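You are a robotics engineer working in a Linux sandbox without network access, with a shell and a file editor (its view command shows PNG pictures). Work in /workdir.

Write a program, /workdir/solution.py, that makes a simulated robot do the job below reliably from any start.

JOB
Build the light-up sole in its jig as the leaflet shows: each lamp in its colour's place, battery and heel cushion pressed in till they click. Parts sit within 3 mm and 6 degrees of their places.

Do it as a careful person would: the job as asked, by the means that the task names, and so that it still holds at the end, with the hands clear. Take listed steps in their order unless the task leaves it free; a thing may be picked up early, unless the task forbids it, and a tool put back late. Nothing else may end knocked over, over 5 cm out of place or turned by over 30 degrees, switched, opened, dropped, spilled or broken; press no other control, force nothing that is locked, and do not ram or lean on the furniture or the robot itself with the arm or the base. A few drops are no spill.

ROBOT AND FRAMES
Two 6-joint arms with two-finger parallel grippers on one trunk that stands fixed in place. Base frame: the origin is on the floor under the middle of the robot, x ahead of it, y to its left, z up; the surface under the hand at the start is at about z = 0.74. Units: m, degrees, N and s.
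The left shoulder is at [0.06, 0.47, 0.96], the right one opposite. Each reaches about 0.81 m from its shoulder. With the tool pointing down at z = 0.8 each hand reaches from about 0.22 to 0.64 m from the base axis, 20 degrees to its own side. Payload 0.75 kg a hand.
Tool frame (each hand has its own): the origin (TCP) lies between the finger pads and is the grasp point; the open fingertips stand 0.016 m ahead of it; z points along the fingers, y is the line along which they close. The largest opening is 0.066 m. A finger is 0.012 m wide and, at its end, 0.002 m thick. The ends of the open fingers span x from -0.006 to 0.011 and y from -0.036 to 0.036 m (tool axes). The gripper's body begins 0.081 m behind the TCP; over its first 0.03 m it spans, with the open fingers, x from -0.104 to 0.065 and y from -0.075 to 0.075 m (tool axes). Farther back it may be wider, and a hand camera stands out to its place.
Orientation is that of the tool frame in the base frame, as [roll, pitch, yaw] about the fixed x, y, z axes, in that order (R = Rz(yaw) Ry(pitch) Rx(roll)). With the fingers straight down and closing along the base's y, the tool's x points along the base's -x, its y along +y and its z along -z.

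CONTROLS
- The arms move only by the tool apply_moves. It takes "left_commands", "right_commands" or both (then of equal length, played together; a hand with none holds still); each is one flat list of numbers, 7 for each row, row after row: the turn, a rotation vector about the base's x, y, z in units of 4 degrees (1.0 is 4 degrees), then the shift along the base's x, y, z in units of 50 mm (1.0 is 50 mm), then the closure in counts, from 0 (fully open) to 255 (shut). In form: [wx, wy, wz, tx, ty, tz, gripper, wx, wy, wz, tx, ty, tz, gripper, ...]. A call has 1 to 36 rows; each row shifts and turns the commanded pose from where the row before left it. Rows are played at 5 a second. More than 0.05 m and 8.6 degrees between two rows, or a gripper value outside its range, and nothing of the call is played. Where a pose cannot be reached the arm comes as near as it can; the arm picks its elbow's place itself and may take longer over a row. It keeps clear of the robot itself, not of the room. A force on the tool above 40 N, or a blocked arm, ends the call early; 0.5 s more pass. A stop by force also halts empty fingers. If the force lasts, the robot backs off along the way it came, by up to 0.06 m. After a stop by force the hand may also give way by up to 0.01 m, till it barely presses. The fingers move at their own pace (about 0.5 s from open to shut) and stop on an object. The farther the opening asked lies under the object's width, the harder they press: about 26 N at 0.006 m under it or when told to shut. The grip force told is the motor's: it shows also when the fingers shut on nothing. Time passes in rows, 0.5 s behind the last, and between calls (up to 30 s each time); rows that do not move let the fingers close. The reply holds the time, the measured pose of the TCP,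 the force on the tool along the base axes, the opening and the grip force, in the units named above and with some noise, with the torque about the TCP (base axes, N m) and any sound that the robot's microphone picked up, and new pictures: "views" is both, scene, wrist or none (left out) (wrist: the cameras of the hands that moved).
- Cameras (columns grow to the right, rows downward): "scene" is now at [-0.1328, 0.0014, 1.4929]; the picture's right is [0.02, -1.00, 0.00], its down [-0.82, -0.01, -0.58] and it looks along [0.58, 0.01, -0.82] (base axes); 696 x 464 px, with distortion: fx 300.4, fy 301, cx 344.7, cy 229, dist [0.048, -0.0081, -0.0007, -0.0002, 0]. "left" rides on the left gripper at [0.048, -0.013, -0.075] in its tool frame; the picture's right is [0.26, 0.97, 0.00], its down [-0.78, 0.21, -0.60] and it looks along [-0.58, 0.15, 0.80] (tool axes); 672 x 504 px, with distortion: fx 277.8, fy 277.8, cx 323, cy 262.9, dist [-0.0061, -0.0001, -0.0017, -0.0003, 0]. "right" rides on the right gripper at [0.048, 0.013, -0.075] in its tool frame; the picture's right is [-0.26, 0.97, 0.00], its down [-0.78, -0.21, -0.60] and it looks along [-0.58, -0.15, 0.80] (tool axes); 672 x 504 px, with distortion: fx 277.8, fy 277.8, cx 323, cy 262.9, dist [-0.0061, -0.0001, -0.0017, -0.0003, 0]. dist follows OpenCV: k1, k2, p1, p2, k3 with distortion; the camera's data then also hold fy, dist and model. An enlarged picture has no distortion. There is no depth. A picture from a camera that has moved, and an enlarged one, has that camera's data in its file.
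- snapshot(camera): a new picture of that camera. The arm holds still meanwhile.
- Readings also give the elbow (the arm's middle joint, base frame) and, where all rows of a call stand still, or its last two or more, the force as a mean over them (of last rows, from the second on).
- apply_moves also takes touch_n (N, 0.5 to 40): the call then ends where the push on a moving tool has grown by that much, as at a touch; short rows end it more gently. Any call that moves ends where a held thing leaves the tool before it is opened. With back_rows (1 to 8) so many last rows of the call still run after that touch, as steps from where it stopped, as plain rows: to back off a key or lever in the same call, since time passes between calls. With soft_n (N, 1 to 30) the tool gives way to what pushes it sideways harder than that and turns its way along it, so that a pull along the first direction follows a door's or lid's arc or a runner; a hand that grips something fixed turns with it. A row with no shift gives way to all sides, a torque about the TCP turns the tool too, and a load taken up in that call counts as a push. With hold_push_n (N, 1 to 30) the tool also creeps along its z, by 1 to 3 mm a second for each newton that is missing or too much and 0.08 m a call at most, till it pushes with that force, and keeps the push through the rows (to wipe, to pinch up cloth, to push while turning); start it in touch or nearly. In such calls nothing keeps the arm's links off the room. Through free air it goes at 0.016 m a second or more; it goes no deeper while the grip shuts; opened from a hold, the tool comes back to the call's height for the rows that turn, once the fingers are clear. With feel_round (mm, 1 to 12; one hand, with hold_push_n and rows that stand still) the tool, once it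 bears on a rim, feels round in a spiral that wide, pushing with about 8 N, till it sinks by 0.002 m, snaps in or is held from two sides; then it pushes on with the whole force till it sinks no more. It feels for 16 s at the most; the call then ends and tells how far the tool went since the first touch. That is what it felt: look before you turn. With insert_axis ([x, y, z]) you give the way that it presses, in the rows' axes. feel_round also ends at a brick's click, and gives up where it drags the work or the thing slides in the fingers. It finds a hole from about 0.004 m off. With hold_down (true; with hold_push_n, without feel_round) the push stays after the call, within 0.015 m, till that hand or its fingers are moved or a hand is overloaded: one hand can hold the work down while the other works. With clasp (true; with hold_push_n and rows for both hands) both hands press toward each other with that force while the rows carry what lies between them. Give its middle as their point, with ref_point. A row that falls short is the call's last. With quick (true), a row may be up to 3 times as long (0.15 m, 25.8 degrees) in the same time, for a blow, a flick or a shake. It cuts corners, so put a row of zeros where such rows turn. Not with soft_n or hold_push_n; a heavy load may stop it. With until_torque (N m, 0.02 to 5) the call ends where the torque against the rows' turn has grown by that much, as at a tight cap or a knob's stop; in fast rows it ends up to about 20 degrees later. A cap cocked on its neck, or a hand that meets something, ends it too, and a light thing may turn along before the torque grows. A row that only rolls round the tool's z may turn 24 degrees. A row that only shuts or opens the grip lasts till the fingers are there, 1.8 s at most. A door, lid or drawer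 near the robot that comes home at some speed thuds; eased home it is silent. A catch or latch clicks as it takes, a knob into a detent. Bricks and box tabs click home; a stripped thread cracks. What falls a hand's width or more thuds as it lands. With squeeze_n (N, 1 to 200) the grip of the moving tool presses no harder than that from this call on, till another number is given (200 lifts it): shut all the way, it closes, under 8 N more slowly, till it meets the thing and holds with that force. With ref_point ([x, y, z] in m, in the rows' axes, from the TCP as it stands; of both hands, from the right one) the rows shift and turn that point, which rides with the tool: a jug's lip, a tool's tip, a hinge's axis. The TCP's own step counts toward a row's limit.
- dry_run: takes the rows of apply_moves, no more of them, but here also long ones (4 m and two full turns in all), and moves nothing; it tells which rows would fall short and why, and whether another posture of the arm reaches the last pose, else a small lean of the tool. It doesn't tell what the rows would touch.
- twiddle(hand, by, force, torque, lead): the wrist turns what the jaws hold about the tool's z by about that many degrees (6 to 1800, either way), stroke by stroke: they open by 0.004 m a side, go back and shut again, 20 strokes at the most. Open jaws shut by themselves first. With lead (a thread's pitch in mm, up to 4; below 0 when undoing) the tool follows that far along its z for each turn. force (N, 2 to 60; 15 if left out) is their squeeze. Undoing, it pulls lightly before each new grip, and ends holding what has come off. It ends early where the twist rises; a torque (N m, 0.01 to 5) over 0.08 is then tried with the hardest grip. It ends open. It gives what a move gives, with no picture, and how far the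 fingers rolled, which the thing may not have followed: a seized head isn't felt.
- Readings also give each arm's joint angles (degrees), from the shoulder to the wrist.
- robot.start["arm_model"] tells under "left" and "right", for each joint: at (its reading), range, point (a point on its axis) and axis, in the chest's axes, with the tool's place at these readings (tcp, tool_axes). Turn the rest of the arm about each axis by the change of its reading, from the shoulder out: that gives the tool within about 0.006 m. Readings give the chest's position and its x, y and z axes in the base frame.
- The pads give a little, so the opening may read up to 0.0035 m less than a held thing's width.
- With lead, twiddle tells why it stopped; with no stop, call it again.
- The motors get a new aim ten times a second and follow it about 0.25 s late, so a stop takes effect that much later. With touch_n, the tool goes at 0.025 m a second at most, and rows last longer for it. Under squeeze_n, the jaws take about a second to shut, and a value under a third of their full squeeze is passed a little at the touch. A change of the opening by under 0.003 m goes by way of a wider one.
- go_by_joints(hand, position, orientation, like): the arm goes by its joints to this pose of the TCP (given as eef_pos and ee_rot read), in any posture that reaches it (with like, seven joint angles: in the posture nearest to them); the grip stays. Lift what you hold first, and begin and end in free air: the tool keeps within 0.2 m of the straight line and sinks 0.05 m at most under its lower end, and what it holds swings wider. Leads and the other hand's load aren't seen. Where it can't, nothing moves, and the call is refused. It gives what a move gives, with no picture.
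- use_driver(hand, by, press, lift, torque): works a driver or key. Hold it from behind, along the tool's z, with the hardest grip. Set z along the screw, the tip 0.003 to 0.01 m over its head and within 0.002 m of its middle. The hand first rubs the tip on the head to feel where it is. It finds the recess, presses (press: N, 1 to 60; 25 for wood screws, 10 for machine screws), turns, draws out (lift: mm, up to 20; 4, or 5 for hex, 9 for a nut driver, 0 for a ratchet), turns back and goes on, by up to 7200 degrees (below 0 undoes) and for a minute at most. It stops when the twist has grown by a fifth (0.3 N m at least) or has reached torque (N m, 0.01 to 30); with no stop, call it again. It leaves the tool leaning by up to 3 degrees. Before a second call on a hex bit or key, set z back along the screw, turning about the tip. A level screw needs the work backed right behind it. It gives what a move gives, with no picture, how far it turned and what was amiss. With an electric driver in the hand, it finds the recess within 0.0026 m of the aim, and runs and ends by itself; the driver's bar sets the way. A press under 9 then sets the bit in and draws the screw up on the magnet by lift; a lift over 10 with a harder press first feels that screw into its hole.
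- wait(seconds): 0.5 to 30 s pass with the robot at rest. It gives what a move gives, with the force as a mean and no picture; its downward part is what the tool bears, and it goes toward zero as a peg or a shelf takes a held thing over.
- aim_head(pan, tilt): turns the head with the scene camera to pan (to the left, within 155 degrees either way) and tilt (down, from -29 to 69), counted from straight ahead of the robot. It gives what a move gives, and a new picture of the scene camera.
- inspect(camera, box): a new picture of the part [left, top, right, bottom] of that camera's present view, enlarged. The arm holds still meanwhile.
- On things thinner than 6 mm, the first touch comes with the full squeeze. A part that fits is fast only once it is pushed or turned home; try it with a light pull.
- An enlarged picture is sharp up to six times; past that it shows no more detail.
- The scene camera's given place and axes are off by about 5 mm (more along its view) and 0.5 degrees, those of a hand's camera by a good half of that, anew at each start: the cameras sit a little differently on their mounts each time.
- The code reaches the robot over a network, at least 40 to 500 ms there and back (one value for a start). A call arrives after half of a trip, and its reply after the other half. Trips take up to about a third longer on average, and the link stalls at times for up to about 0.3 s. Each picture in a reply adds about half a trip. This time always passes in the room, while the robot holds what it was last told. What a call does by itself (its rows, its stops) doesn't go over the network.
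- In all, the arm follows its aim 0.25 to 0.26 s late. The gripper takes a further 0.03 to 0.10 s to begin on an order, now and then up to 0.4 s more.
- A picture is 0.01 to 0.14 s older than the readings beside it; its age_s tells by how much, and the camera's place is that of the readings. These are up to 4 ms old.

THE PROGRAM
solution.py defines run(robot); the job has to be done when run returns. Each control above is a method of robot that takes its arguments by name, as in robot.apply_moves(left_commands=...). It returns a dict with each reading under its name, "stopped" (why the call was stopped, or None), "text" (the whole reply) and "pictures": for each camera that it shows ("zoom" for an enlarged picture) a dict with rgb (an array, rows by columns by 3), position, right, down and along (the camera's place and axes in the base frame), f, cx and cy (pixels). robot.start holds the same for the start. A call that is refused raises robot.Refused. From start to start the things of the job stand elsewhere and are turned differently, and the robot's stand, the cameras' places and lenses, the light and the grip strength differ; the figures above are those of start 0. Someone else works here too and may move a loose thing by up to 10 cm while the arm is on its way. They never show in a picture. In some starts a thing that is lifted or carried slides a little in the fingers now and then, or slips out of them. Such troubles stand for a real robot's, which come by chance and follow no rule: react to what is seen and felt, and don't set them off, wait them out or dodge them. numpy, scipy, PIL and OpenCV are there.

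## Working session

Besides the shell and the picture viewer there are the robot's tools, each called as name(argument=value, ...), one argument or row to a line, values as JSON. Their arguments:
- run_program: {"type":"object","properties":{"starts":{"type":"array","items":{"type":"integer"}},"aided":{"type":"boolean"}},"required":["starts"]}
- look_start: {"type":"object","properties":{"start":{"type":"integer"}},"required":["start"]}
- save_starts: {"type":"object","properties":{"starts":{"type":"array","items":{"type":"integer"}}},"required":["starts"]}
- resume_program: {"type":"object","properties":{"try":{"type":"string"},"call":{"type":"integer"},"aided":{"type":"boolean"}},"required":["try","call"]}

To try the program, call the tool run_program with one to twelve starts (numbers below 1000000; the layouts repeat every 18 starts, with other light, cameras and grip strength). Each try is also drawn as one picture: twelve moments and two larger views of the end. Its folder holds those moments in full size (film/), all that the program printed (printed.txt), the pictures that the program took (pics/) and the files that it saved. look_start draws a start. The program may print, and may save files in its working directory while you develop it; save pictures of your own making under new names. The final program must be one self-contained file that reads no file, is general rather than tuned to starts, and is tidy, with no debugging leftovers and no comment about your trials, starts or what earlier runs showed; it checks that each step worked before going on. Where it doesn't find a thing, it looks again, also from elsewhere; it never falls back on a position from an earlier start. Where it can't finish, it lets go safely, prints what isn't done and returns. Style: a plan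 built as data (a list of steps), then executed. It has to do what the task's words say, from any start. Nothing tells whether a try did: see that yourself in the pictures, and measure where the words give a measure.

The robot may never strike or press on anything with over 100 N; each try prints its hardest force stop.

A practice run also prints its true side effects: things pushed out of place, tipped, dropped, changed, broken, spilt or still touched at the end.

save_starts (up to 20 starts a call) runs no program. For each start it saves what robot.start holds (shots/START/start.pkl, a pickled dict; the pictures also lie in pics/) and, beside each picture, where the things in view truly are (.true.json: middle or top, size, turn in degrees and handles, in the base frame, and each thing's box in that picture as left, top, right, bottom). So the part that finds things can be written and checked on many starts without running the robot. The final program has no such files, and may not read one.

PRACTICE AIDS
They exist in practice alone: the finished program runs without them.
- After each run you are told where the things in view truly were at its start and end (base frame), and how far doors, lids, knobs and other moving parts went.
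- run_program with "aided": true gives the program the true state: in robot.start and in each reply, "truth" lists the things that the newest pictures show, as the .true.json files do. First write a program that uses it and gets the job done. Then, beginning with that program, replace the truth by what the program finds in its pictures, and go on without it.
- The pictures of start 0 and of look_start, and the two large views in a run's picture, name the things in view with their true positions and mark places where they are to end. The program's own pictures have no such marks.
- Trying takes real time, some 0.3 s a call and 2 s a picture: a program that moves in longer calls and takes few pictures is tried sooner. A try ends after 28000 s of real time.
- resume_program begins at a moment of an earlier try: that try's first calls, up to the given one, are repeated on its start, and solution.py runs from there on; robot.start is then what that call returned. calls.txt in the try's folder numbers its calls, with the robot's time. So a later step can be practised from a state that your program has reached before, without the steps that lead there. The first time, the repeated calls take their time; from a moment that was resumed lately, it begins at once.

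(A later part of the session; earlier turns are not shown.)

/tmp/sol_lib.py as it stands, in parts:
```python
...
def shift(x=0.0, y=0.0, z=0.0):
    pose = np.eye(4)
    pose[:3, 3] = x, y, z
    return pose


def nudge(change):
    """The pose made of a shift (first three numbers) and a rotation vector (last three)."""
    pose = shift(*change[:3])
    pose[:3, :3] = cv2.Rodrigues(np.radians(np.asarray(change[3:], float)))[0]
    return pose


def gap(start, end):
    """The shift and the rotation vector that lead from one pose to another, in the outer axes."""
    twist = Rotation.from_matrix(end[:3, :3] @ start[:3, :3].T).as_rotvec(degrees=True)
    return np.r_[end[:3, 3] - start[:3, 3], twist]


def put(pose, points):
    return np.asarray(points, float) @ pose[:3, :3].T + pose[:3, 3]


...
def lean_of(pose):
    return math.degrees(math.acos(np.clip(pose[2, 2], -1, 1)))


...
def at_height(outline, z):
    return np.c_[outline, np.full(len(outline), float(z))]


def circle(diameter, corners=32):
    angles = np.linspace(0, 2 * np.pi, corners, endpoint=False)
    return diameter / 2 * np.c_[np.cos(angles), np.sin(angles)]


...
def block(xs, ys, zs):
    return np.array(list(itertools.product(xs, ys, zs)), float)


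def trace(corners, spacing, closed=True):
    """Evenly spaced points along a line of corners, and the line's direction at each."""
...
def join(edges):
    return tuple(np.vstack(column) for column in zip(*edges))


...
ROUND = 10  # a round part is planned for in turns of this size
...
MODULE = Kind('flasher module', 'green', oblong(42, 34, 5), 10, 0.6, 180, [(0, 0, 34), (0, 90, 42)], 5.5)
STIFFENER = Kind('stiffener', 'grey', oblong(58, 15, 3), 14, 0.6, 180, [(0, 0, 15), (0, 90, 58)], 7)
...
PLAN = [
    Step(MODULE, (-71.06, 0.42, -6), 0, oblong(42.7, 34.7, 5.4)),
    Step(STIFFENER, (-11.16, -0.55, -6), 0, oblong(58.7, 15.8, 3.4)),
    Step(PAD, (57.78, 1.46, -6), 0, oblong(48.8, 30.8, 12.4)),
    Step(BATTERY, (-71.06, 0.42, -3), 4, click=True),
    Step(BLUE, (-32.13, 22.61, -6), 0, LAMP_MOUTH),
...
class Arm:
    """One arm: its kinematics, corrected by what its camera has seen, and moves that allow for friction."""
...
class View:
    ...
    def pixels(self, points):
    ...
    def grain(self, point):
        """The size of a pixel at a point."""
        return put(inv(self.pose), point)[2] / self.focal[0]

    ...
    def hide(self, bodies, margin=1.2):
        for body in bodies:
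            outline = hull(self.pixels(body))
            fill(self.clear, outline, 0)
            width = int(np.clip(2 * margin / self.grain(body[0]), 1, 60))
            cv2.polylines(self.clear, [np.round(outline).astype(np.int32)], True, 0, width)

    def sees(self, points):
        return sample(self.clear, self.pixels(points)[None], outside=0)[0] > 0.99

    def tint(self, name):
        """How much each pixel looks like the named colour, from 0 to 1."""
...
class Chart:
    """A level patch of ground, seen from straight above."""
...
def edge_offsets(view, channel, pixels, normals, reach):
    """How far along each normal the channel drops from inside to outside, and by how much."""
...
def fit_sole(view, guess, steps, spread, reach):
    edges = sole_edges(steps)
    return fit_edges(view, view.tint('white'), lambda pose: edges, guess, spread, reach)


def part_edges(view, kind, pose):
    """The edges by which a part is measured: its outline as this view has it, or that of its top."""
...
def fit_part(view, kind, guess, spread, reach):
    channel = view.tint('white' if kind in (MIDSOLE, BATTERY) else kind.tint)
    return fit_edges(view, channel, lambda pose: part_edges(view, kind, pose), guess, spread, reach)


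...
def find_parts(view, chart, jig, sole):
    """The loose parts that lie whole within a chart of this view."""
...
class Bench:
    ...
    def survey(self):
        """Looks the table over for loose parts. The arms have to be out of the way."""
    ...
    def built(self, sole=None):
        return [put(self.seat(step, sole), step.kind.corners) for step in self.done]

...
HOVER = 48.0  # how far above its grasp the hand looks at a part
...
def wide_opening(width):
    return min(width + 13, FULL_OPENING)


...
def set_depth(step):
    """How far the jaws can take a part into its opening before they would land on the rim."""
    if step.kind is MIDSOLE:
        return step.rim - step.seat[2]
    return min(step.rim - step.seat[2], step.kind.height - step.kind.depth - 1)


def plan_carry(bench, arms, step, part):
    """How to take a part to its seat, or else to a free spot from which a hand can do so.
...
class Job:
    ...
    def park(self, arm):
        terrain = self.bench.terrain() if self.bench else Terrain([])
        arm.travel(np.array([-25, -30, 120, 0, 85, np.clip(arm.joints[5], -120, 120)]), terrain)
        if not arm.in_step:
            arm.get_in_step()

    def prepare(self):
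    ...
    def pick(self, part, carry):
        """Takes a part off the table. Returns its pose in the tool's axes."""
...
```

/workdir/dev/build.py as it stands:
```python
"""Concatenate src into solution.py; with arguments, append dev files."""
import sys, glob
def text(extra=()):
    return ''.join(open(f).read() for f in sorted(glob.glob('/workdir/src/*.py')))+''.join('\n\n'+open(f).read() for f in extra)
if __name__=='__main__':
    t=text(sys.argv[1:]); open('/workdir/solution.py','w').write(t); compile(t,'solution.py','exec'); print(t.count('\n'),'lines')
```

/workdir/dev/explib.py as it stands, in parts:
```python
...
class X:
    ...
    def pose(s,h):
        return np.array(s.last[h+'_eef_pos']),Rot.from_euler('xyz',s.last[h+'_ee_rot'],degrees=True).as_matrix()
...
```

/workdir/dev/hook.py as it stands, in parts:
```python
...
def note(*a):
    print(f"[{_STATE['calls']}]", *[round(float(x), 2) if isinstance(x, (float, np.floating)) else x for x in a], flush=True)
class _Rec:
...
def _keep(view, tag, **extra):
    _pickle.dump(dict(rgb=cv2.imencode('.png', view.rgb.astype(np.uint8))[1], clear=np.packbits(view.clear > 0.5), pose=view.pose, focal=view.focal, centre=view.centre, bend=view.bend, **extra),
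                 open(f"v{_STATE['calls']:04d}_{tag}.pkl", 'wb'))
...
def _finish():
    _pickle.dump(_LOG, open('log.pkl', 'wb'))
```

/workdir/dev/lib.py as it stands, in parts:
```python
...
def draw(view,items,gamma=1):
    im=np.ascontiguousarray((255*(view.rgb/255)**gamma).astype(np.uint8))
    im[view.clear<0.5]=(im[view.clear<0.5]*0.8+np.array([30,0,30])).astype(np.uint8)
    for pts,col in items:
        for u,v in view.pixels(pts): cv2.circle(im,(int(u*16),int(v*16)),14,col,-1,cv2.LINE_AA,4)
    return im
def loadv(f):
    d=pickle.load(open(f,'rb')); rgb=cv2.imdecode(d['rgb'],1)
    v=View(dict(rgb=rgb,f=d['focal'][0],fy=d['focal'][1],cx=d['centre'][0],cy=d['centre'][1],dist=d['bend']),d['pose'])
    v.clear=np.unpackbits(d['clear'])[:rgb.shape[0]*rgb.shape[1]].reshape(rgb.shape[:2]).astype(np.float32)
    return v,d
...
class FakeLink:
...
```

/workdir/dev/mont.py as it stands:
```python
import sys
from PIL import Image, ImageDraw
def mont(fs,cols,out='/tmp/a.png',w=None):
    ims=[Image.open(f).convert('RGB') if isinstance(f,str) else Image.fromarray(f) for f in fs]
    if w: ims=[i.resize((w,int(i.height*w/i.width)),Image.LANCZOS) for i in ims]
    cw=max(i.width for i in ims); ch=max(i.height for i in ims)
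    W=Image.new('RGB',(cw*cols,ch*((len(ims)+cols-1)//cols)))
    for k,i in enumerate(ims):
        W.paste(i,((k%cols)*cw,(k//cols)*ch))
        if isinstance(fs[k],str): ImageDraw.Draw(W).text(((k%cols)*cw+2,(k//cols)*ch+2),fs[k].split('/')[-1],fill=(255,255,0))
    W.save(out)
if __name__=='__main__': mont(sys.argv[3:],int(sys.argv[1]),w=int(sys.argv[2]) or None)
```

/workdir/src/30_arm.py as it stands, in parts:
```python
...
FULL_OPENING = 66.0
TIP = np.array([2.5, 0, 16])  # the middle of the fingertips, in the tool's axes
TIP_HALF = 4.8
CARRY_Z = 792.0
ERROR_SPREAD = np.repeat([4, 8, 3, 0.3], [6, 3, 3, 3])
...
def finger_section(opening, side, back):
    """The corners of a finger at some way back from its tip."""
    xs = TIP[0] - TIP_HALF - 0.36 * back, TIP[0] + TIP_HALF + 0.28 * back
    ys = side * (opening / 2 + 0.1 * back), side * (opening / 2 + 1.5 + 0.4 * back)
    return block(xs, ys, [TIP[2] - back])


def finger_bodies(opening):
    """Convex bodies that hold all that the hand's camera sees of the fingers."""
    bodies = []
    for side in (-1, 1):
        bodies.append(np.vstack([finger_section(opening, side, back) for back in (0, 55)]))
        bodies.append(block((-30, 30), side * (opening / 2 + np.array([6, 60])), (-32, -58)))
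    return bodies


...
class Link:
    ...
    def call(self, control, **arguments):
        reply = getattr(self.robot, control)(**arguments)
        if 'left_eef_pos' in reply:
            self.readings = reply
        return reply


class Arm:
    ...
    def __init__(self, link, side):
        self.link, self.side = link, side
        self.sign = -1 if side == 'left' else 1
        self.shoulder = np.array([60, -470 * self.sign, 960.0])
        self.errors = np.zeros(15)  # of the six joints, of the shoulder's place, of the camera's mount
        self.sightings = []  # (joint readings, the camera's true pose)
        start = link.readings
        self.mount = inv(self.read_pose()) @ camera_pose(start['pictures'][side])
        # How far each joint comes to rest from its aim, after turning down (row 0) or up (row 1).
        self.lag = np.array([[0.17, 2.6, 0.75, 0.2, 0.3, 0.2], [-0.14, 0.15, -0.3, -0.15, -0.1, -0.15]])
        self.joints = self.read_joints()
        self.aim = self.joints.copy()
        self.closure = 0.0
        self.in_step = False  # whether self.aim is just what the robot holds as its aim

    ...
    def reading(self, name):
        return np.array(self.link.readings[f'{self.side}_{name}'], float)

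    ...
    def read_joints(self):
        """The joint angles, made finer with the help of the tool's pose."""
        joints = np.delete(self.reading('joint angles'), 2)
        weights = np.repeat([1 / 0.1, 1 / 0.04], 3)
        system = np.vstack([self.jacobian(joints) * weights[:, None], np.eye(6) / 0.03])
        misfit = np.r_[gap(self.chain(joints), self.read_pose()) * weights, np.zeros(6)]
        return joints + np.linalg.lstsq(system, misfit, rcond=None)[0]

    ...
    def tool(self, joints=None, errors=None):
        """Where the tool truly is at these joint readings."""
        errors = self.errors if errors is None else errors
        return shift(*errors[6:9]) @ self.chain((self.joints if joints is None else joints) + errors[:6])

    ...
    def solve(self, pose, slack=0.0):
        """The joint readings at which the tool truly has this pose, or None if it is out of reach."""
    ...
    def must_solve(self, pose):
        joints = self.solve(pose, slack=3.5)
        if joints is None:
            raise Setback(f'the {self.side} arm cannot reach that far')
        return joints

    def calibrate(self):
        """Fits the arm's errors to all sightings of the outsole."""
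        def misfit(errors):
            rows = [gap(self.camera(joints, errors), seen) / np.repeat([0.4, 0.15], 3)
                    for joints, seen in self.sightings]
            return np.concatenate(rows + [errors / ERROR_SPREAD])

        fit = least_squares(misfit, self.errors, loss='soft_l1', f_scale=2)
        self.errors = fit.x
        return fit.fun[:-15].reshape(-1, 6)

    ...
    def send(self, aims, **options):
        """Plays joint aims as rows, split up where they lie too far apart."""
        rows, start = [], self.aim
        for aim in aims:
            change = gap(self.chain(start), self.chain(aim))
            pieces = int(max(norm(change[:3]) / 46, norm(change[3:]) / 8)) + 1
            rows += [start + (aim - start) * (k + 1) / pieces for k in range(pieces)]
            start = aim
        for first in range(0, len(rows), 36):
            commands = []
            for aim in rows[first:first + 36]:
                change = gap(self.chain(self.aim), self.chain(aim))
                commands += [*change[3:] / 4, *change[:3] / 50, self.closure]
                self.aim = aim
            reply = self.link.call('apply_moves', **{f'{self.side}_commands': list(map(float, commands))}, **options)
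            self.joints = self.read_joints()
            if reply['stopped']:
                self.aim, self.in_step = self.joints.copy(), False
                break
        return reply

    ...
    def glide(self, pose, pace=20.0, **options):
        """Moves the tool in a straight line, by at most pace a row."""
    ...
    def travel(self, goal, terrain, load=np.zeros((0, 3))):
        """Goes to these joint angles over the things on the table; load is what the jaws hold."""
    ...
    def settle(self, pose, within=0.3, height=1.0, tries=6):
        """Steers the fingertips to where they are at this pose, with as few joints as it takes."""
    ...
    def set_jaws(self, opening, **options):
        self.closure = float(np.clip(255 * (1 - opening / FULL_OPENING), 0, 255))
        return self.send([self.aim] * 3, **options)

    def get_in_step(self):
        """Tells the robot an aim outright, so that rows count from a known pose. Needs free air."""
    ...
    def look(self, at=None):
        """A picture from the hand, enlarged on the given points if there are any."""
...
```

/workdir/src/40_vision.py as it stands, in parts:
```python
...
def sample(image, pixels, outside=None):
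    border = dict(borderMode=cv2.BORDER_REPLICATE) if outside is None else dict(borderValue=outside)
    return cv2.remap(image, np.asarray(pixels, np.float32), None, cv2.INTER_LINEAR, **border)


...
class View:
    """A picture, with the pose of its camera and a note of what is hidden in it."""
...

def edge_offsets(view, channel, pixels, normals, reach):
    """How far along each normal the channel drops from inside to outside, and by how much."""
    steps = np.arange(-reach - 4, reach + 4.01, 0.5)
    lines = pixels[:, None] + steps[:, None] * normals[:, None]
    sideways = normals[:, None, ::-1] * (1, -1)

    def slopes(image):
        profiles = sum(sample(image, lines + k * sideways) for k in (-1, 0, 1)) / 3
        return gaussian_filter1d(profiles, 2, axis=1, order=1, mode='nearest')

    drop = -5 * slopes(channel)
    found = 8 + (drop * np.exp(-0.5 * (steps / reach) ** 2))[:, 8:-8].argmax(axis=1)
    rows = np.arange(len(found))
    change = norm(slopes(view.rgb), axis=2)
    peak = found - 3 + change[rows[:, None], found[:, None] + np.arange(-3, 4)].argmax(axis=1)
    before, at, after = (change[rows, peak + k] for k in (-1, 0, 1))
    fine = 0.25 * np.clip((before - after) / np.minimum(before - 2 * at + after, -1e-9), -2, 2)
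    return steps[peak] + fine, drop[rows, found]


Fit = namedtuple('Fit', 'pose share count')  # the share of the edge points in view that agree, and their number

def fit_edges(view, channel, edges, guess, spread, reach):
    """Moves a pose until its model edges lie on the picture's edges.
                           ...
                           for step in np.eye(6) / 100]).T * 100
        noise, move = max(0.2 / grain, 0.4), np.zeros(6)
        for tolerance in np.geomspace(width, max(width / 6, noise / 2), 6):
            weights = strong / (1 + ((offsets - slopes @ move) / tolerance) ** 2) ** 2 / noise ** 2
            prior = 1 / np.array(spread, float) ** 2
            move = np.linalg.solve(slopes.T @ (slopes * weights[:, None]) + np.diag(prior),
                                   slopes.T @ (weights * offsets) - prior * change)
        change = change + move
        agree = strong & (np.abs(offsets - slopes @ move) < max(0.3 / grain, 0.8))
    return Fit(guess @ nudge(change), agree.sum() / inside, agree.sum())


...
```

View /tmp/a.png

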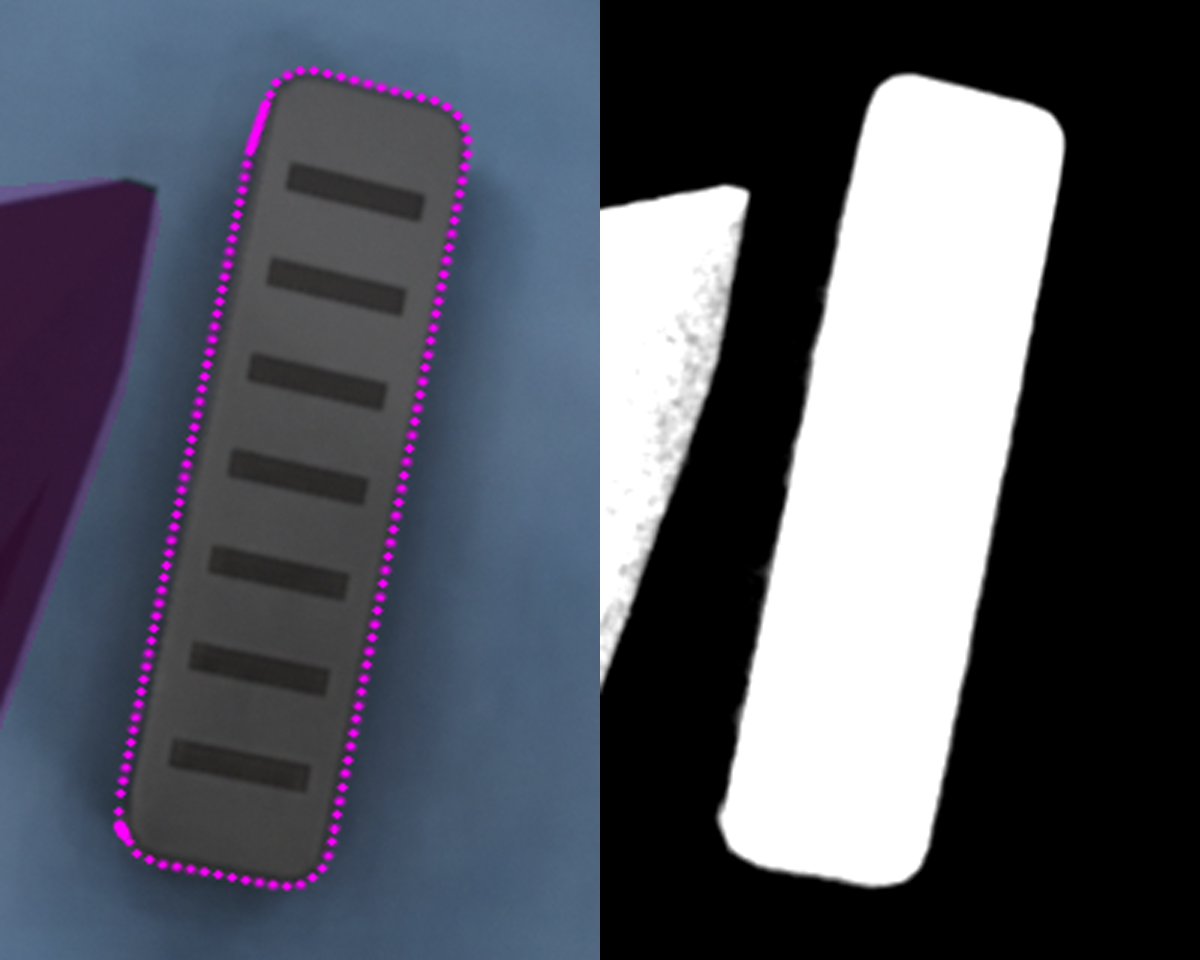

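```bash
cd /workdir/dev; python3 - <<'E'
from lib import *
def resid(v,k,pose,ch):
    pts,dr=part_edges(v,k,pose); ok=v.sees(put(pose,pts)); pts,dr=pts[ok],dr[ok]
    px=v.pixels(put(pose,pts)); a=v.pixels(put(pose,pts+.01*dr))-px; n=a[:,::-1]*(-1,1)/norm(a,axis=1,keepdims=True)
    o,s=edge_offsets(v,ch,px,n,3); return o*v.grain(pose[:3,3]),s
v,d=loadv('/workdir/runs/011_start3/v0080_left.pkl')
chart=Chart((250,260),(400,400),748,0.5); p=find_parts(v,chart,[],[])[0][1].pose
f=fit_part(v,STIFFENER,p,(8,8,.4,.1,.1,8),3); o,s=resid(v,STIFFENER,f.pose,v.tint('grey')); print(v.grain(p[:3,3]),o[::3],s[::9])
v,d=loadv('/workdir/runs/011_start3/v0062_hover.pkl'); p=d['tool']@d['held']
f=fit_part(v,MODULE,p,(2,2,1,2,2,3),2); o,s=resid(v,MODULE,f.pose,v.tint('green')); print(o[::2])
E
```

```text
0.234101808496242 [-0.33 -0.23 -0.09 -0.02  0.03 -0.03  0.25 -0.17  0.09 -0.06 -0.06  0.02 -0.    0.11 -0.15 -0.47 -0.59 -0.47 -0.47 -0.59 -0.47 -0.47 -0.46 -0.43 -0.44 -0.46 -0.41  0.22  0.03 -0.04 -0.03 -0.05 -0.
 -0.02 -0.01  0.03  0.01 -0.02  0.   -0.94 -0.82 -0.82 -0.82 -0.82 -0.7  -0.82 -0.7  -0.7  -0.82 -0.82 -0.82 -0.82 -0.82 -0.82 -0.82 -0.82] [0.62 0.75 0.74 0.78 0.79 0.75 0.77 0.76 0.83 0.83 0.79 0.78 0.76 0.78 0.68 0.71 0.75 0.71 0.73]
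[ 0.16  0.13  0.26 -0.65  0.39  0.05  0.02 -0.01 -0.3  -0.03 -0.14 -0.18 -0.14 -0.18 -0.03  0.02  0.    0.02 -0.02 -0.02 -0.05  0.04  0.02 -0.    0.03  0.07  0.06  0.04  0.05  0.06 -0.02 -0.09 -0.07
  0.02  0.03  0.03 -0.05 -0.04 -0.07 -0.08 -0.07 -0.08  0.13  0.08  0.06  0.05  0.06  0.03  0.01  0.   -0.02 -0.05]
```

```bash
cd /workdir; python3 - <<'E'
p='src/40_vision.py'; t=open(p).read()
a=t.index('def edge_offsets'); b=t.index('Fit = namedtuple')
t=t[:a]+'''def edge_offsets(channel, pixels, normals, reach):
    """How far along each normal the channel drops from inside to outside, and by how much."""
    steps = np.arange(-reach - 3, reach + 3.01, 0.5)
    lines = pixels[:, None] + steps[:, None] * normals[:, None]
    sideways = normals[:, None, ::-1] * (1, -1)
    profiles = sum(sample(channel, lines + k * sideways) for k in (-1, 0, 1)) / 3
    drop = -5 * gaussian_filter1d(profiles, 2, axis=1, order=1, mode='nearest')
    rows = np.arange(len(drop))
    peak = 5 + (drop * np.exp(-0.5 * (steps / reach) ** 2))[:, 5:-5].argmax(axis=1)
    peak += drop[rows[:, None], peak[:, None] + np.arange(-3, 4)].argmax(axis=1) - 3
    before, at, after = (drop[rows, peak + k] for k in (-1, 0, 1))
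    return steps[peak] + 0.25 * np.clip((before - after) / np.minimum(before - 2 * at + after, -1e-9), -2, 2), at


'''+t[b:]
t=t.replace("edge_offsets(view, channel,","edge_offsets(channel,").replace("max(0.3 / grain, 0.8))","max(0.4 / grain, 0.8))")
open(p,'w').write(t)
E
cd dev; cat > t2.py <<'E'
from lib import *
def resid(v,pts,dr,pose,ch,reach=3):
    ok=v.sees(put(pose,pts)); pts,dr=pts[ok],dr[ok]
    px=v.pixels(put(pose,pts)); a=v.pixels(put(pose,pts+.01*dr))-px; n=a[:,::-1]*(-1,1)/norm(a,axis=1,keepdims=True)
    o,s=edge_offsets(ch,px,n,reach); return o*v.grain(pose[:3,3]),s
v,d=loadv('/workdir/runs/011_start3/v0080_left.pkl')
chart=Chart((250,260),(400,400),748,0.5); p=find_parts(v,chart,[],[])[0][1].pose
f=fit_part(v,STIFFENER,p,(8,8,.4,.1,.1,8),3); o,s=resid(v,*part_edges(v,STIFFENER,f.pose),f.pose,v.tint('grey')); print(f.share,o[::3])
v,d=loadv('/workdir/runs/011_start3/v0062_hover.pkl'); p=d['tool']@d['held']
f=fit_part(v,MODULE,p,(2,2,1,2,2,3),2); o,s=resid(v,*part_edges(v,MODULE,f.pose),f.pose,v.tint('green')); print(f.share,o[::2])
# fingers
def finger_edges(opening,g):
    x0,x1,fx,fy,bx,by,th=g; out=[]
    for side in (-1,1):
        y=side*opening/2
        front=[(x1+fx*b,y+side*(th+fy*b),16-b) for b in (18,1.5)]; tip=[(x1-1,y,16),(x0+1,y,16)]; back=[(x0-bx*b,y+side*by*b,16-b) for b in (1.5,20)]
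        out+=[trace(np.array(line)[::side],1.0,closed=False) for line in (front,tip,back)]
    return join(out)
g=np.array([-2.3,7.3,0.24,0.36,0.36,0.1,1.0]); V=[]; ims=[]
for s in range(18):
    st=pickle.load(open(f'/workdir/shots/{s}/start.pkl','rb'))
    for h in ('left','right'):
        a=Arm(FakeLink(st),h); v=View(st['pictures'][h],a.mount); E=finger_edges(a.opening,g)
        ch=1-np.clip(v.rgb[...,2]/120,0,1)
        f=fit_edges(v,ch,lambda p:E,np.eye(4),(3,3,3,.3,.3,.3),7)
        print(s,h,round(f.share,2),gap(np.eye(4),f.pose)); V.append((v,ch,a.opening,f))
        if s<3: ims.append(draw(v,[(put(f.pose,E[0]),(255,0,255))],0.7)[130:340,150:520])
mont(ims,2,w=800)
E
python3 t2.py
```

```text
0.9221556886227545 [-0.14 -0.1  -0.08 -0.07 -0.06  0.09  0.12  0.1   0.01 -0.12 -0.14 -0.09 -0.03 -0.   -0.02  0.02 -0.08 -0.07 -0.1  -0.16 -0.11 -0.18 -0.15 -0.26 -0.3  -0.28 -0.36 -0.4  -0.43 -0.09 -0.03 -0.01 -0.05
  0.08  0.06  0.03 -0.04 -0.11 -0.21 -0.25 -0.14 -0.22 -0.19 -0.25 -0.2  -0.32 -0.19 -0.26 -0.34 -0.33 -0.36 -0.4  -0.39 -0.41 -0.5  -0.53]
1.0 [ 0.04 -0.08  0.03 -0.05 -0.   -0.02 -0.11 -0.2  -0.23 -0.14 -0.15  0.09  0.09  0.03  0.06  0.02  0.01 -0.05 -0.07 -0.01 -0.02 -0.01 -0.04 -0.01  0.06  0.04 -0.    0.01  0.01  0.02  0.07 -0.04 -0.11
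 -0.09 -0.03 -0.02 -0.02  0.01  0.04 -0.03 -0.    0.04  0.06  0.07  0.   -0.01 -0.01 -0.02 -0.03 -0.04 -0.01 -0.   -0.03]
0 left 1.0 [ 2.9   1.54 -0.96  0.    0.19  0.2 ]
0 right 1.0 [-0.23 -1.37  0.69  0.07  0.16 -0.44]
1 left 0.99 [-1.52 -2.01  0.59 -0.06  0.12  0.26]
1 right 1.0 [ 1.4  -2.9  -0.33  0.22  0.19 -0.53]
2 left 1.0 [ 3.18  1.05 -3.78 -0.01  0.14  0.28]
2 right 0.98 [ 5.99 -1.93 -5.86 -0.02  0.11 -0.37]
3 left 0.97 [ 0.71 -0.67  1.08 -0.01  0.14  0.06]
3 right 1.0 [ 6.59 -1.04 -2.83  0.04  0.24 -0.2 ]
4 left 1.0 [-1.18  4.1   1.77 -0.08  0.12  0.31]
4 right 0.98 [ 0.05  0.56 -4.89  0.06  0.15 -0.31]
5 left 1.0 [-0.11 -0.38  0.83 -0.2   0.18  0.49]
5 right 0.99 [ 3.24  2.35  1.4   0.    0.22 -0.16]
6 left 0.98 [-0.05 -0.75  1.21 -0.02  0.16  0.12]
6 right 1.0 [ 2.71  0.67 -1.87 -0.07  0.19 -0.22]
7 left 0.99 [-1.05 -1.63  0.15 -0.16  0.18  0.41]
7 right 0.99 [ 2.91  3.18  0.14 -0.    0.08 -0.24]
8 left 0.99 [-0.79 -5.46 -1.19 -0.11  0.05  0.31]
8 right 1.0 [-1.18  0.83  3.11  0.07  0.14 -0.28]
9 left 0.96 [-5.33  1.52  2.75 -0.17  0.16  0.31]
9 right 0.99 [-0.43  0.62  1.73 -0.1   0.2  -0.07]
10 left 0.99 [ 4.57 -1.76 -5.81  0.03  0.24  0.16]
10 right 1.0 [ 1.81 -3.    2.07  0.11  0.15 -0.5 ]
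11 left 1.0 [ 2.11  0.17  1.83 -0.05  0.05  0.43]
11 right 1.0 [ 2.43 -2.39  0.58  0.06  0.19 -0.17]
12 left 0.99 [ 1.28 -0.39  1.6   0.04  0.21  0.03]
12 right 1.0 [ 4.23 -1.26 -2.    0.07  0.23 -0.39]
13 left 0.97 [ 0.35 -0.63  3.03  0.06  0.07 -0.09]
13 right 0.99 [ 5.98 -0.69 -3.77  0.02  0.23 -0.4 ]
14 left 1.0 [-2.16 -0.64 -1.9   0.11  0.14  0.07]
14 right 0.98 [-1.62 -1.69 -2.74  0.2   0.08 -0.24]
15 left 1.0 [ 0.05 -1.53 -2.73  0.06  0.06  0.32]
15 right 1.0 [ 1.3   0.4  -0.12 -0.14  0.15 -0.1 ]
16 left 0.95 [ 2.34 -1.76  2.08 -0.01  0.12  0.19]
16 right 0.99 [-0.73 -1.02  2.99  0.12  0.13 -0.28]
17 left 0.95 [ 1.53 -1.02 -0.08 -0.03  0.15  0.21]
17 right 1.0 [ 6.14 -1.34 -5.45 -0.1   0.26 -0.  ]
```

View /tmp/a.png

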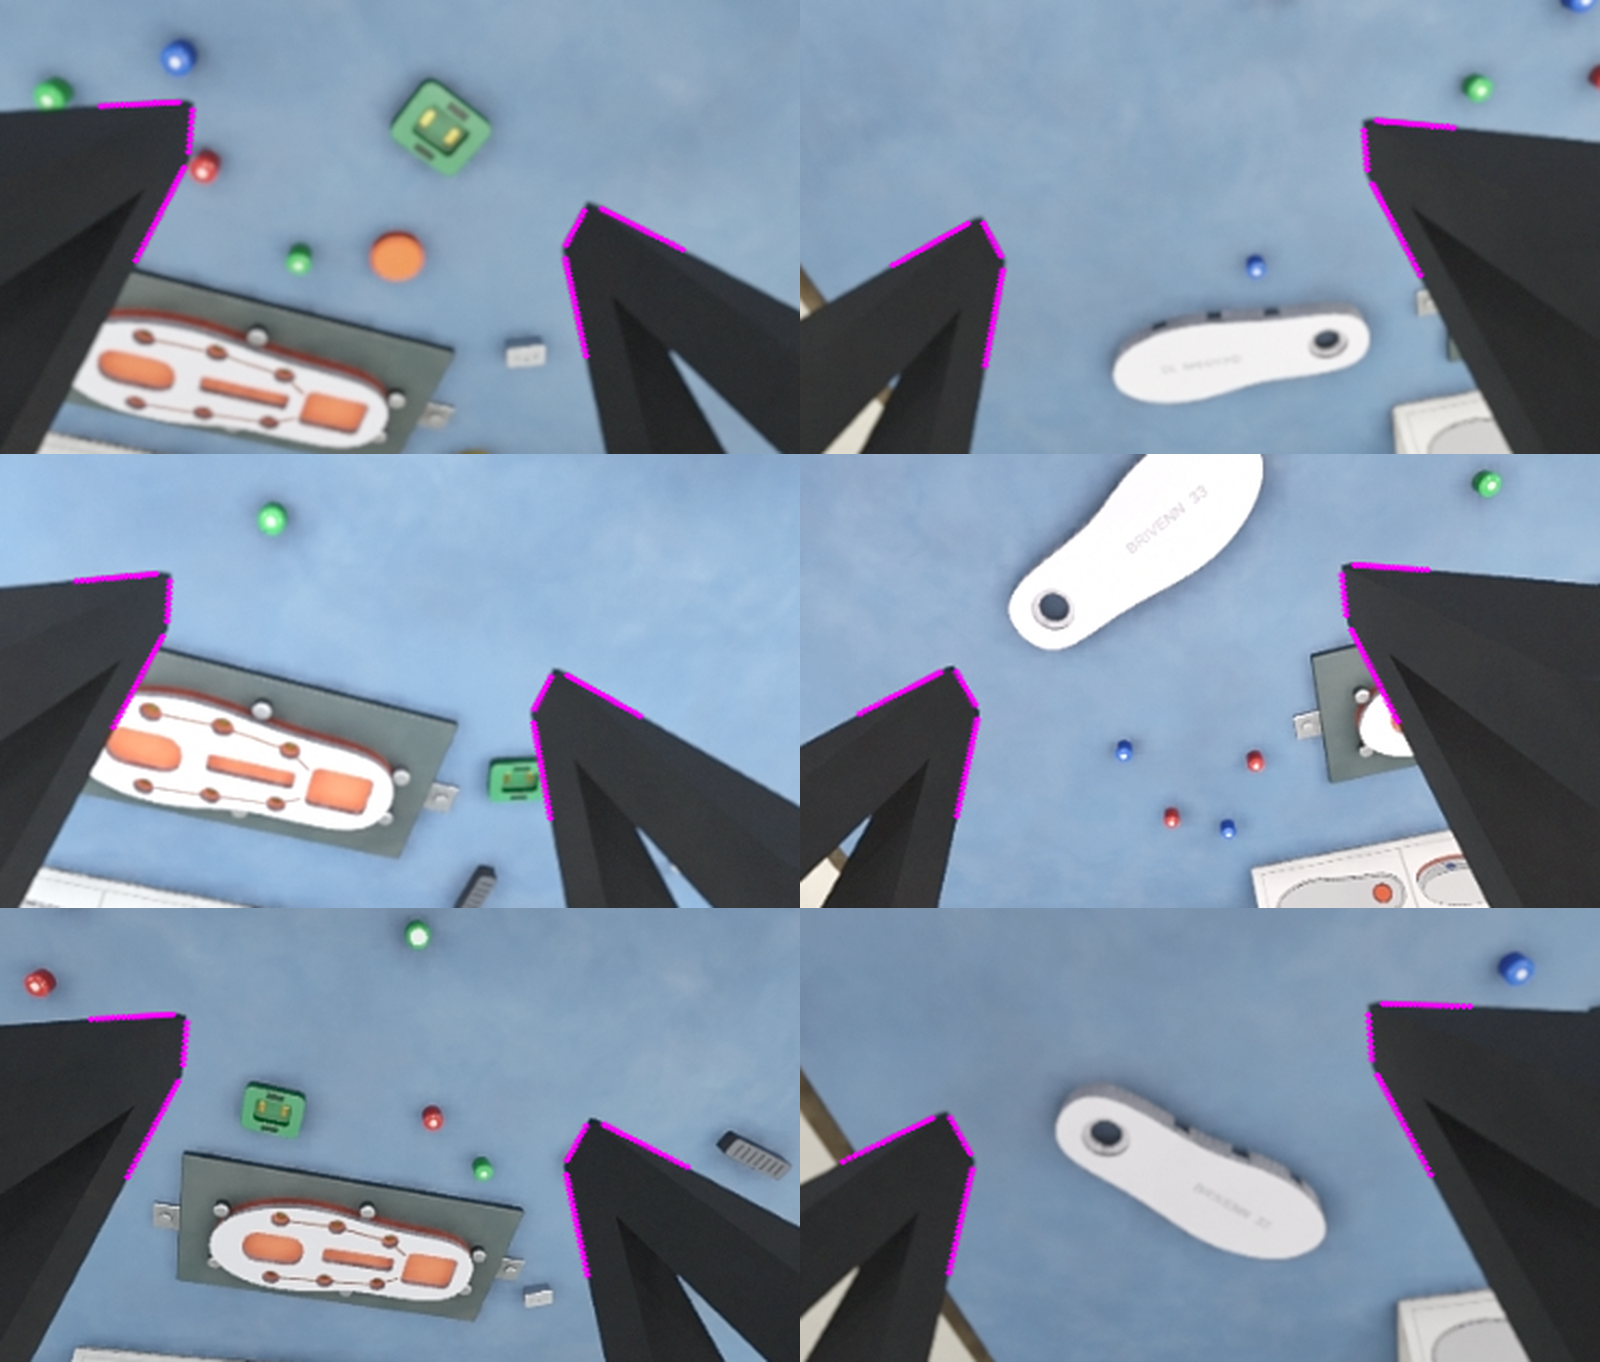

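```bash
cd /workdir/dev; cat > t3.py <<'E'
from lib import *
def finger_edges(opening,g):
    x0,x1,fx,fy,bx,by,th,dz=g; out=[]
    for side in (-1,1):
        y=side*opening/2
        lin=lambda a,b,n:(np.linspace(a,b,n)[::side],np.tile((np.array(b)-a)*side/norm(np.array(b)-a),(n,1)))
        front=[(x1+fx*b,y+side*(th+fy*b),16-b) for b in (18,1.5)]; tip=[(x1-1,y,16),(x0+1,y,16)]; back=[(x0-bx*b,y+side*by*b,16-b) for b in (1.5,20)]
        out+=[lin(*front,18),lin(*tip,8),lin(*back,18)]
    return join(out)
g=np.array([-1.1,8.5,0.24,0.36,0.36,0.1,1.0,0]); V=[]
for s in range(18):
    st=pickle.load(open(f'/workdir/shots/{s}/start.pkl','rb'))
    for h in ('left','right'):
        a=Arm(FakeLink(st),h); v=View(st['pictures'][h],a.mount); ch=1-np.clip(v.rgb[...,2]/160,0,1); V.append([v,ch,66.0,None,a.opening])
for it in range(2):
    O=[]
    for e in V:
        v,ch,op=e[:3]; E=finger_edges(op,g); f=fit_edges(v,ch,lambda p:E,np.eye(4),(3,3,3,.3,.3,.3),7); e[3]=gap(np.eye(4),f.pose)
        px=v.pixels(put(f.pose,E[0])); a=v.pixels(put(f.pose,E[0]+.01*E[1]))-px; n=a[:,::-1]*(-1,1)/norm(a,axis=1,keepdims=True)
        o,s=edge_offsets(ch,px,n,3); O.append((px+o[:,None]*n,n))
    def res(z):
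        gg=z[:8]; X=z[8:].reshape(-1,6); P=finger_edges(66,gg)[0]
        return np.concatenate([((e[0].pixels(put(nudge(x),P))-p)*n).sum(1) for e,x,(p,n) in zip(V,X,O)]+[X[:,3:].ravel()/0.1,X[:,:3].mean(0)*[30,0,0],[gg[7]]])
    r=least_squares(res,np.r_[g,np.concatenate([e[3] for e in V])],loss='soft_l1',f_scale=0.2,max_nfev=8); g=r.x[:8]; X=r.x[8:].reshape(-1,6)
    print(np.round(g,3).tolist(),np.median(abs(r.fun)),X[::2].mean(0),X[1::2].mean(0),X.std(0))
print([round(e[4],1) for e in V])
E
python3 t3.py
```

```text
[-1.202, 8.457, 0.195, 0.463, 0.353, 0.095, 2.406, 0.0] 0.08636014389188952 [-0.95 -0.62  0.11  0.   -0.01  0.03] [ 0.95 -0.5  -0.86  0.01 -0.02 -0.08] [2.67 1.79 2.55 0.03 0.04 0.17]
[-1.221, 8.261, 0.198, 0.443, 0.359, 0.099, 3.0, 0.0] 0.08244364735593804 [-0.95 -0.61  0.11  0.01  0.   -0.  ] [ 0.95 -0.51 -0.88  0.01  0.01 -0.05] [2.67 1.79 2.55 0.03 0.02 0.16]
[66.2, 65.9, 65.9, 66.2, 65.8, 66.2, 66.0, 66.2, 66.3, 65.7, 66.1, 66.1, 65.9, 66.0, 66.1, 66.1, 65.9, 65.9, 65.9, 65.9, 66.0, 65.8, 66.1, 66.1, 65.9, 65.9, 65.9, 66.0, 66.0, 65.8, 66.0, 66.0, 66.0, 66.3, 65.9, 65.9]
```

```bash
cd /workdir; python3 - <<'E'
p='src/30_arm.py'; t=open(p).read()
t=t.replace("TIP = np.array([2.5, 0, 16])","TIP = np.array([3.5, 0, 16])")
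t=t.replace("side * (opening / 2 + 1.5 + 0.4 * back)","side * (opening / 2 + 2.2 + 0.44 * back)")
t=t.replace('''def finger_bodies(''','''def finger_edges(opening):
    """The outline of the fingertips, as the hand's camera sees it."""
    lines = np.array([[(11.8, 11, -2), (8.6, 3.7, 14.5)], [(7.3, 0, 16), (-0.2, 0, 16)], [(-1.8, 0.15, 14.5), (-8.4, 2, -4)]])
    return join(trace(((line + (0, opening / 2, 0)) * (1, side, 1))[::side], 1.0, closed=False)
                for side in (-1, 1) for line in lines)


def finger_bodies(''')
t=t.replace("block((-30, 30), side * (opening / 2 + np.array([6, 60])), (-32, -58))","block((-26, 24), side * (opening / 2 + np.array([6, 60])), (-36, -56))")
t=t.replace('''        # How far each joint''','''        view, edges = View(start['pictures'][side], self.mount), finger_edges(self.opening)
        fit = fit_edges(view, 1 - np.clip(view.rgb[..., 2] / 160, 0, 1), lambda pose: edges, np.eye(4),
                        (3, 3, 3, 0.1, 0.1, 0.1), 8)
        self.tip_seen = put(inv(self.mount) @ fit.pose, TIP) if fit.share > 0.75 else None
        # How far each joint''')
t=t.replace('''            return np.concatenate(rows + [errors / ERROR_SPREAD])
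''','''            if self.tip_seen is not None:
                rows.append((put(self.mount @ nudge(errors[9:]), self.tip_seen) - TIP) / 0.2)
            return np.concatenate(rows + [errors / ERROR_SPREAD])
''')
t=t.replace("return fit.fun[:-15].reshape(-1, 6)","return fit.fun[:6 * len(self.sightings)].reshape(-1, 6)")
open(p,'w').write(t)
E
cat > dev/x3.py <<'E'
def run(robot):
    try: _run(_Rec(robot))
    except Exception: _tb.print_exc()
    _finish()
def _run(robot):
    job = Job(robot); job.prepare(); b = job.bench
    for step in (PLAN[1], PLAN[7]):
      for attempt in range(2):
        b.survey()
        plans = [(plan_carry(b, job.arms, step, p), p) for p in b.loose if p.kind is step.kind]
        (carry, final), part = min((x for x in plans if x[0][0]), key=lambda x: x[0][0].cost + 5 * (not x[0][1]))
        arm, hold, width = carry.grasp; kind = step.kind
        note('PLAN', kind.name, arm.side, final, carry.cost, width, 'tilt', 180 - lean_of(hold), arm.solve(carry.start @ hold), arm.solve(carry.end @ hold))
        held = job.pick(part, carry)
        terrain = b.terrain(without=part); load = put(held, kind.corners)
        up = shift(z=CARRY_Z + 1 - carry.end[2, 3])
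        arm.travel(arm.must_solve(up @ carry.end @ hold), terrain, load)
        if not final:
            arm.glide(shift(z=5) @ carry.end @ inv(held)); arm.settle(shift(z=4) @ carry.end @ inv(held), 2, 2, 2)
            arm.glide(shift(z=0) @ carry.end @ inv(held), pace=3); note('down', arm.settle(carry.end @ inv(held), 2, 0.6, 2))
            arm.set_jaws(wide_opening(width)); arm.glide(shift(z=HOVER) @ arm.tool()); job.park(arm); continue
        rel = inv(b.sole) @ carry.end; sole = b.sole; depth = set_depth(step)
        def measure():
            nonlocal held, sole
            v = arm.look(put(sole @ rel, at_height(circle(130, 8), 8))); _keep(v, 'hover', held=held, tool=arm.tool(), kind=kind.name, sole=sole, done=len(b.done))
            f = fit_part(v, kind, arm.tool() @ held, (2, 2, 1, 2, 2, 0.01 if kind.repeat == ROUND else 3), 2); note('inhand', f.share, f.count, gap(arm.tool() @ held, f.pose))
            held = inv(arm.tool()) @ f.pose
            v.hide([put(f.pose, kind.corners)] + b.built(sole))
            f = fit_sole(v, sole, [s for s in PLAN if not any(s is d for d in b.done)], (3, 3, 1.5, .5, .5, 1), 2.5); note('sole', f.share, f.count, gap(sole @ rel, f.pose @ rel))
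            sole = f.pose
        def where(): return gap(sole @ rel, arm.tool() @ held)
        arm.glide(shift(z=depth + 10) @ sole @ rel @ inv(held)); measure()
        rng = np.random.default_rng(1)
        for trial, d in enumerate((0, 0, 0.5, 0.5, 1, 1, 1.5, 1.5, 2, 2.5, -1, -1.5, -2, -2.5)):
            a = rng.uniform(0, 6.28); off = shift(abs(d) * np.cos(a), abs(d) * np.sin(a))
            goal = off @ sole @ rel @ inv(held)
            arm.glide(shift(z=depth + 6) @ goal, pace=5); arm.settle(shift(z=depth + 3) @ goal, 0.5, 1.5, 2); w0 = where()
            if d >= 0:
                try:
                    arm.glide(shift(z=depth - 1) @ goal, pace=1.5); w1 = where()
                    arm.glide(shift(z=0) @ goal, pace=2)
                except Setback as e: print(e)
                note('TRIAL', d, off[:2, 3], 'pre', w0[:3], 'rim', w1[:3], 'end', where(), arm.reading('force'))
            else:
                arm.glide(shift(z=depth + 0.5) @ goal, pace=1.5); w1 = where()
                r = job.link.call('apply_moves', **{arm.side + '_commands': [0, 0, 0, 0, 0, 0, 255] * 10}, hold_push_n=6, feel_round=3, insert_axis=[0, 0, -1])
                arm.joints = arm.read_joints(); print([l for l in r['text'].split('\n') if ':' not in l[:22]], r['stopped'])
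                note('FEEL', d, off[:2, 3], 'pre', w0[:3], 'rim', w1[:3], 'end', where(), arm.reading('force'))
                arm.aim = arm.joints - arm.lag[1]
            try: arm.glide(shift(z=depth + 9 - where()[2]) @ arm.tool(), pace=4)
            except Setback as e: print(e)
            if d < 0 or not arm.in_step: arm.get_in_step()
            measure()
        goal = sole @ rel @ inv(held)
        arm.glide(shift(z=depth + 6) @ goal, pace=5); arm.settle(shift(z=depth + 3) @ goal, 0.5, 1.5, 2); arm.glide(goal, pace=2); note('last', where())
        arm.set_jaws(width + 5); arm.glide(shift(z=40) @ arm.tool())
        b.done.append(step); job.park(arm); break
E
python3 dev/build.py dev/hook.py dev/x3.py
```

```text
1136 lines
```

run_program(
  starts=[3],
)

```text
start 3: the program ran to its end; ended at 355 s after 164 calls; force stops 0; side effects: none; picture: runs/013_start3/film.png
truly, at the start (base frame, m): flasher module middle [0.421, 0.102, 0.745], turned 93.0 degrees; sole stiffener middle [0.321, 0.323, 0.747], turned 24.0 degrees; forefoot pad middle [0.474, 0.218, 0.747], turned -115.0 degrees; lamp capsule middle [0.356, -0.269, 0.747], turned -108.0 degrees; lamp capsule middle [0.447, -0.206, 0.747], turned -166.0 degrees; lamp capsule middle [0.337, -0.081, 0.747], turned -168.0 degrees; lamp capsule middle [0.478, -0.171, 0.747], turned -153.0 degrees; lamp capsule middle [0.366, -0.232, 0.747], turned -45.0 degrees; midsole middle [0.582, -0.268, 0.748], turned -107.0 degrees; flasher battery middle [0.388, 0.339, 0.745], turned -71.0 degrees; heel cushion middle [0.636, 0.217, 0.745], turned -136.0 degrees; outsole middle [0.555, 0.03, 0.755], turned -90.0 degrees
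truly, at the end (base frame, m): flasher module middle [0.421, 0.102, 0.745], turned 93.0 degrees; sole stiffener middle [0.553, 0.041, 0.763], turned 89.0 degrees; forefoot pad middle [0.474, 0.218, 0.747], turned -115.0 degrees; lamp capsule middle [0.356, -0.269, 0.747], turned -108.0 degrees; lamp capsule middle [0.645, -0.124, 0.747], turned 17.0 degrees; lamp capsule middle [0.447, -0.206, 0.747], turned -166.0 degrees; lamp capsule middle [0.337, -0.081, 0.747], turned -168.0 degrees; lamp capsule middle [0.5, -0.242, 0.747], turned -152.0 degrees; lamp capsule middle [0.366, -0.232, 0.747], turned -45.0 degrees; midsole middle [0.582, -0.268, 0.748], turned -107.0 degrees; flasher battery middle [0.388, 0.339, 0.745], turned -71.0 degrees; heel cushion middle [0.636, 0.217, 0.745], turned -136.0 degrees; outsole middle [0.554, 0.03, 0.755], turned -91.0 degrees; leaflet middle [0.807, 0.092, 0.873], turned -92.0 degrees
[125] FEEL -1 [ 0.02 -1.  ] pre [ 0.27 -0.89  7.77] rim [-0.54 -1.16  3.76] end [ 1.01  1.17  2.93 -1.95 -2.32 -0.45] [ 9.1 -8.1  7.6]
[128] inhand 0.34 40 [-0.58  1.79  0.18 -0.13 -0.47 -0.03]
[128] sole 0.99 272 [-0.07  1.3  -0.3   0.02  0.06  0.03]
["left joints allow a turn about the tool's z of: [270.0, -70.0]", 'the left tool went since the first touch: [-0.0006, 0.0035, -0.0013]'] None
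[133] FEEL -1.5 [-1.46 -0.35] pre [-1.01  0.17 10.52] rim [-1.07  0.72  6.11] end [ 0.06  1.42  2.57 -1.32 -0.97 -1.63] [-15.5   8.2  10.6]
[136] inhand 0.45 54 [-0.27  2.95 -0.4  -1.56  0.01  0.91]
[136] sole 0.99 251 [ 0.16  0.13  0.09 -0.01 -0.04 -0.49]
[141] STOP stopped in row 10 (left hand): it sank and bears again, or is held from two sides; the commanded pose is now the measured one []
["left joints allow a turn about the tool's z of: [270.0, -70.0]", 'the left tool went since the first touch: [0.0016, 0.0001, -0.005]', 'stopped in row 10 (left hand): it sank and bears again, or is held from two sides; the commanded pose is now the measured one'] stopped in row 10 (left hand): it sank and bears again, or is held from two sides; the commanded pose is now the measured one
[141] FEEL -2 [-0.96  1.76] pre [-2.21  2.03  9.05] rim [ 0.75  0.02 13.47] end [ 4.33 -1.84  4.02 -1.7  -1.67 -0.69] [-3.   2.8  1.2]
[144] inhand 0.52 49 [ 0.39  0.08 -0.02 -1.97 -0.3   0.48]
[144] sole 0.99 224 [ 0.05 -0.66  0.15  0.1  -0.04 -0.37]
["left joints allow a turn about the tool's z of: [280.0, -70.0]", 'the left tool went since the first touch: [-0.0001, -0.0004, -0.002]'] None
[149] FEEL -2.5 [ 0.59 -2.43] pre [-0.63 -1.5   6.57] rim [ 0.69 -3.31  6.61] end [ 5.35 -7.    3.38 -1.94 -1.33  0.61] [-19.2  14.4  14.1]
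[152] inhand 0.46 46 [ 0.07  0.15 -2.41 -2.72 -0.66 -0.24]
[152] sole 1.0 264 [ 0.13 -0.09  0.05  0.04  0.02  0.03]
[156] last [-1.62  0.89  2.36 -0.08  0.18  0.25]
[161] PLAN red lamp right True 2.12 14 tilt 43.0 [ 52.53  47.32  88.23 -56.86  52.68 -59.52] [  53.82   63.1    50.63  -33.77   28.29 -133.38]
Traceback (most recent call last):
  File "solution.py", line 1081, in run
    try: _run(_Rec(robot))
         ~~~~^^^^^^^^^^^^^
  File "solution.py", line 1093, in _run
    held = job.pick(part, carry)
  File "solution.py", line 1033, in pick
    pose = self.measure_loose(arm, kind, carry.start)
  File "solution.py", line 1017, in measure_loose
    raise Setback(f'the {kind.name} is no longer where it was')
<run_path>.Setback: the red lamp is no longer where it was
```

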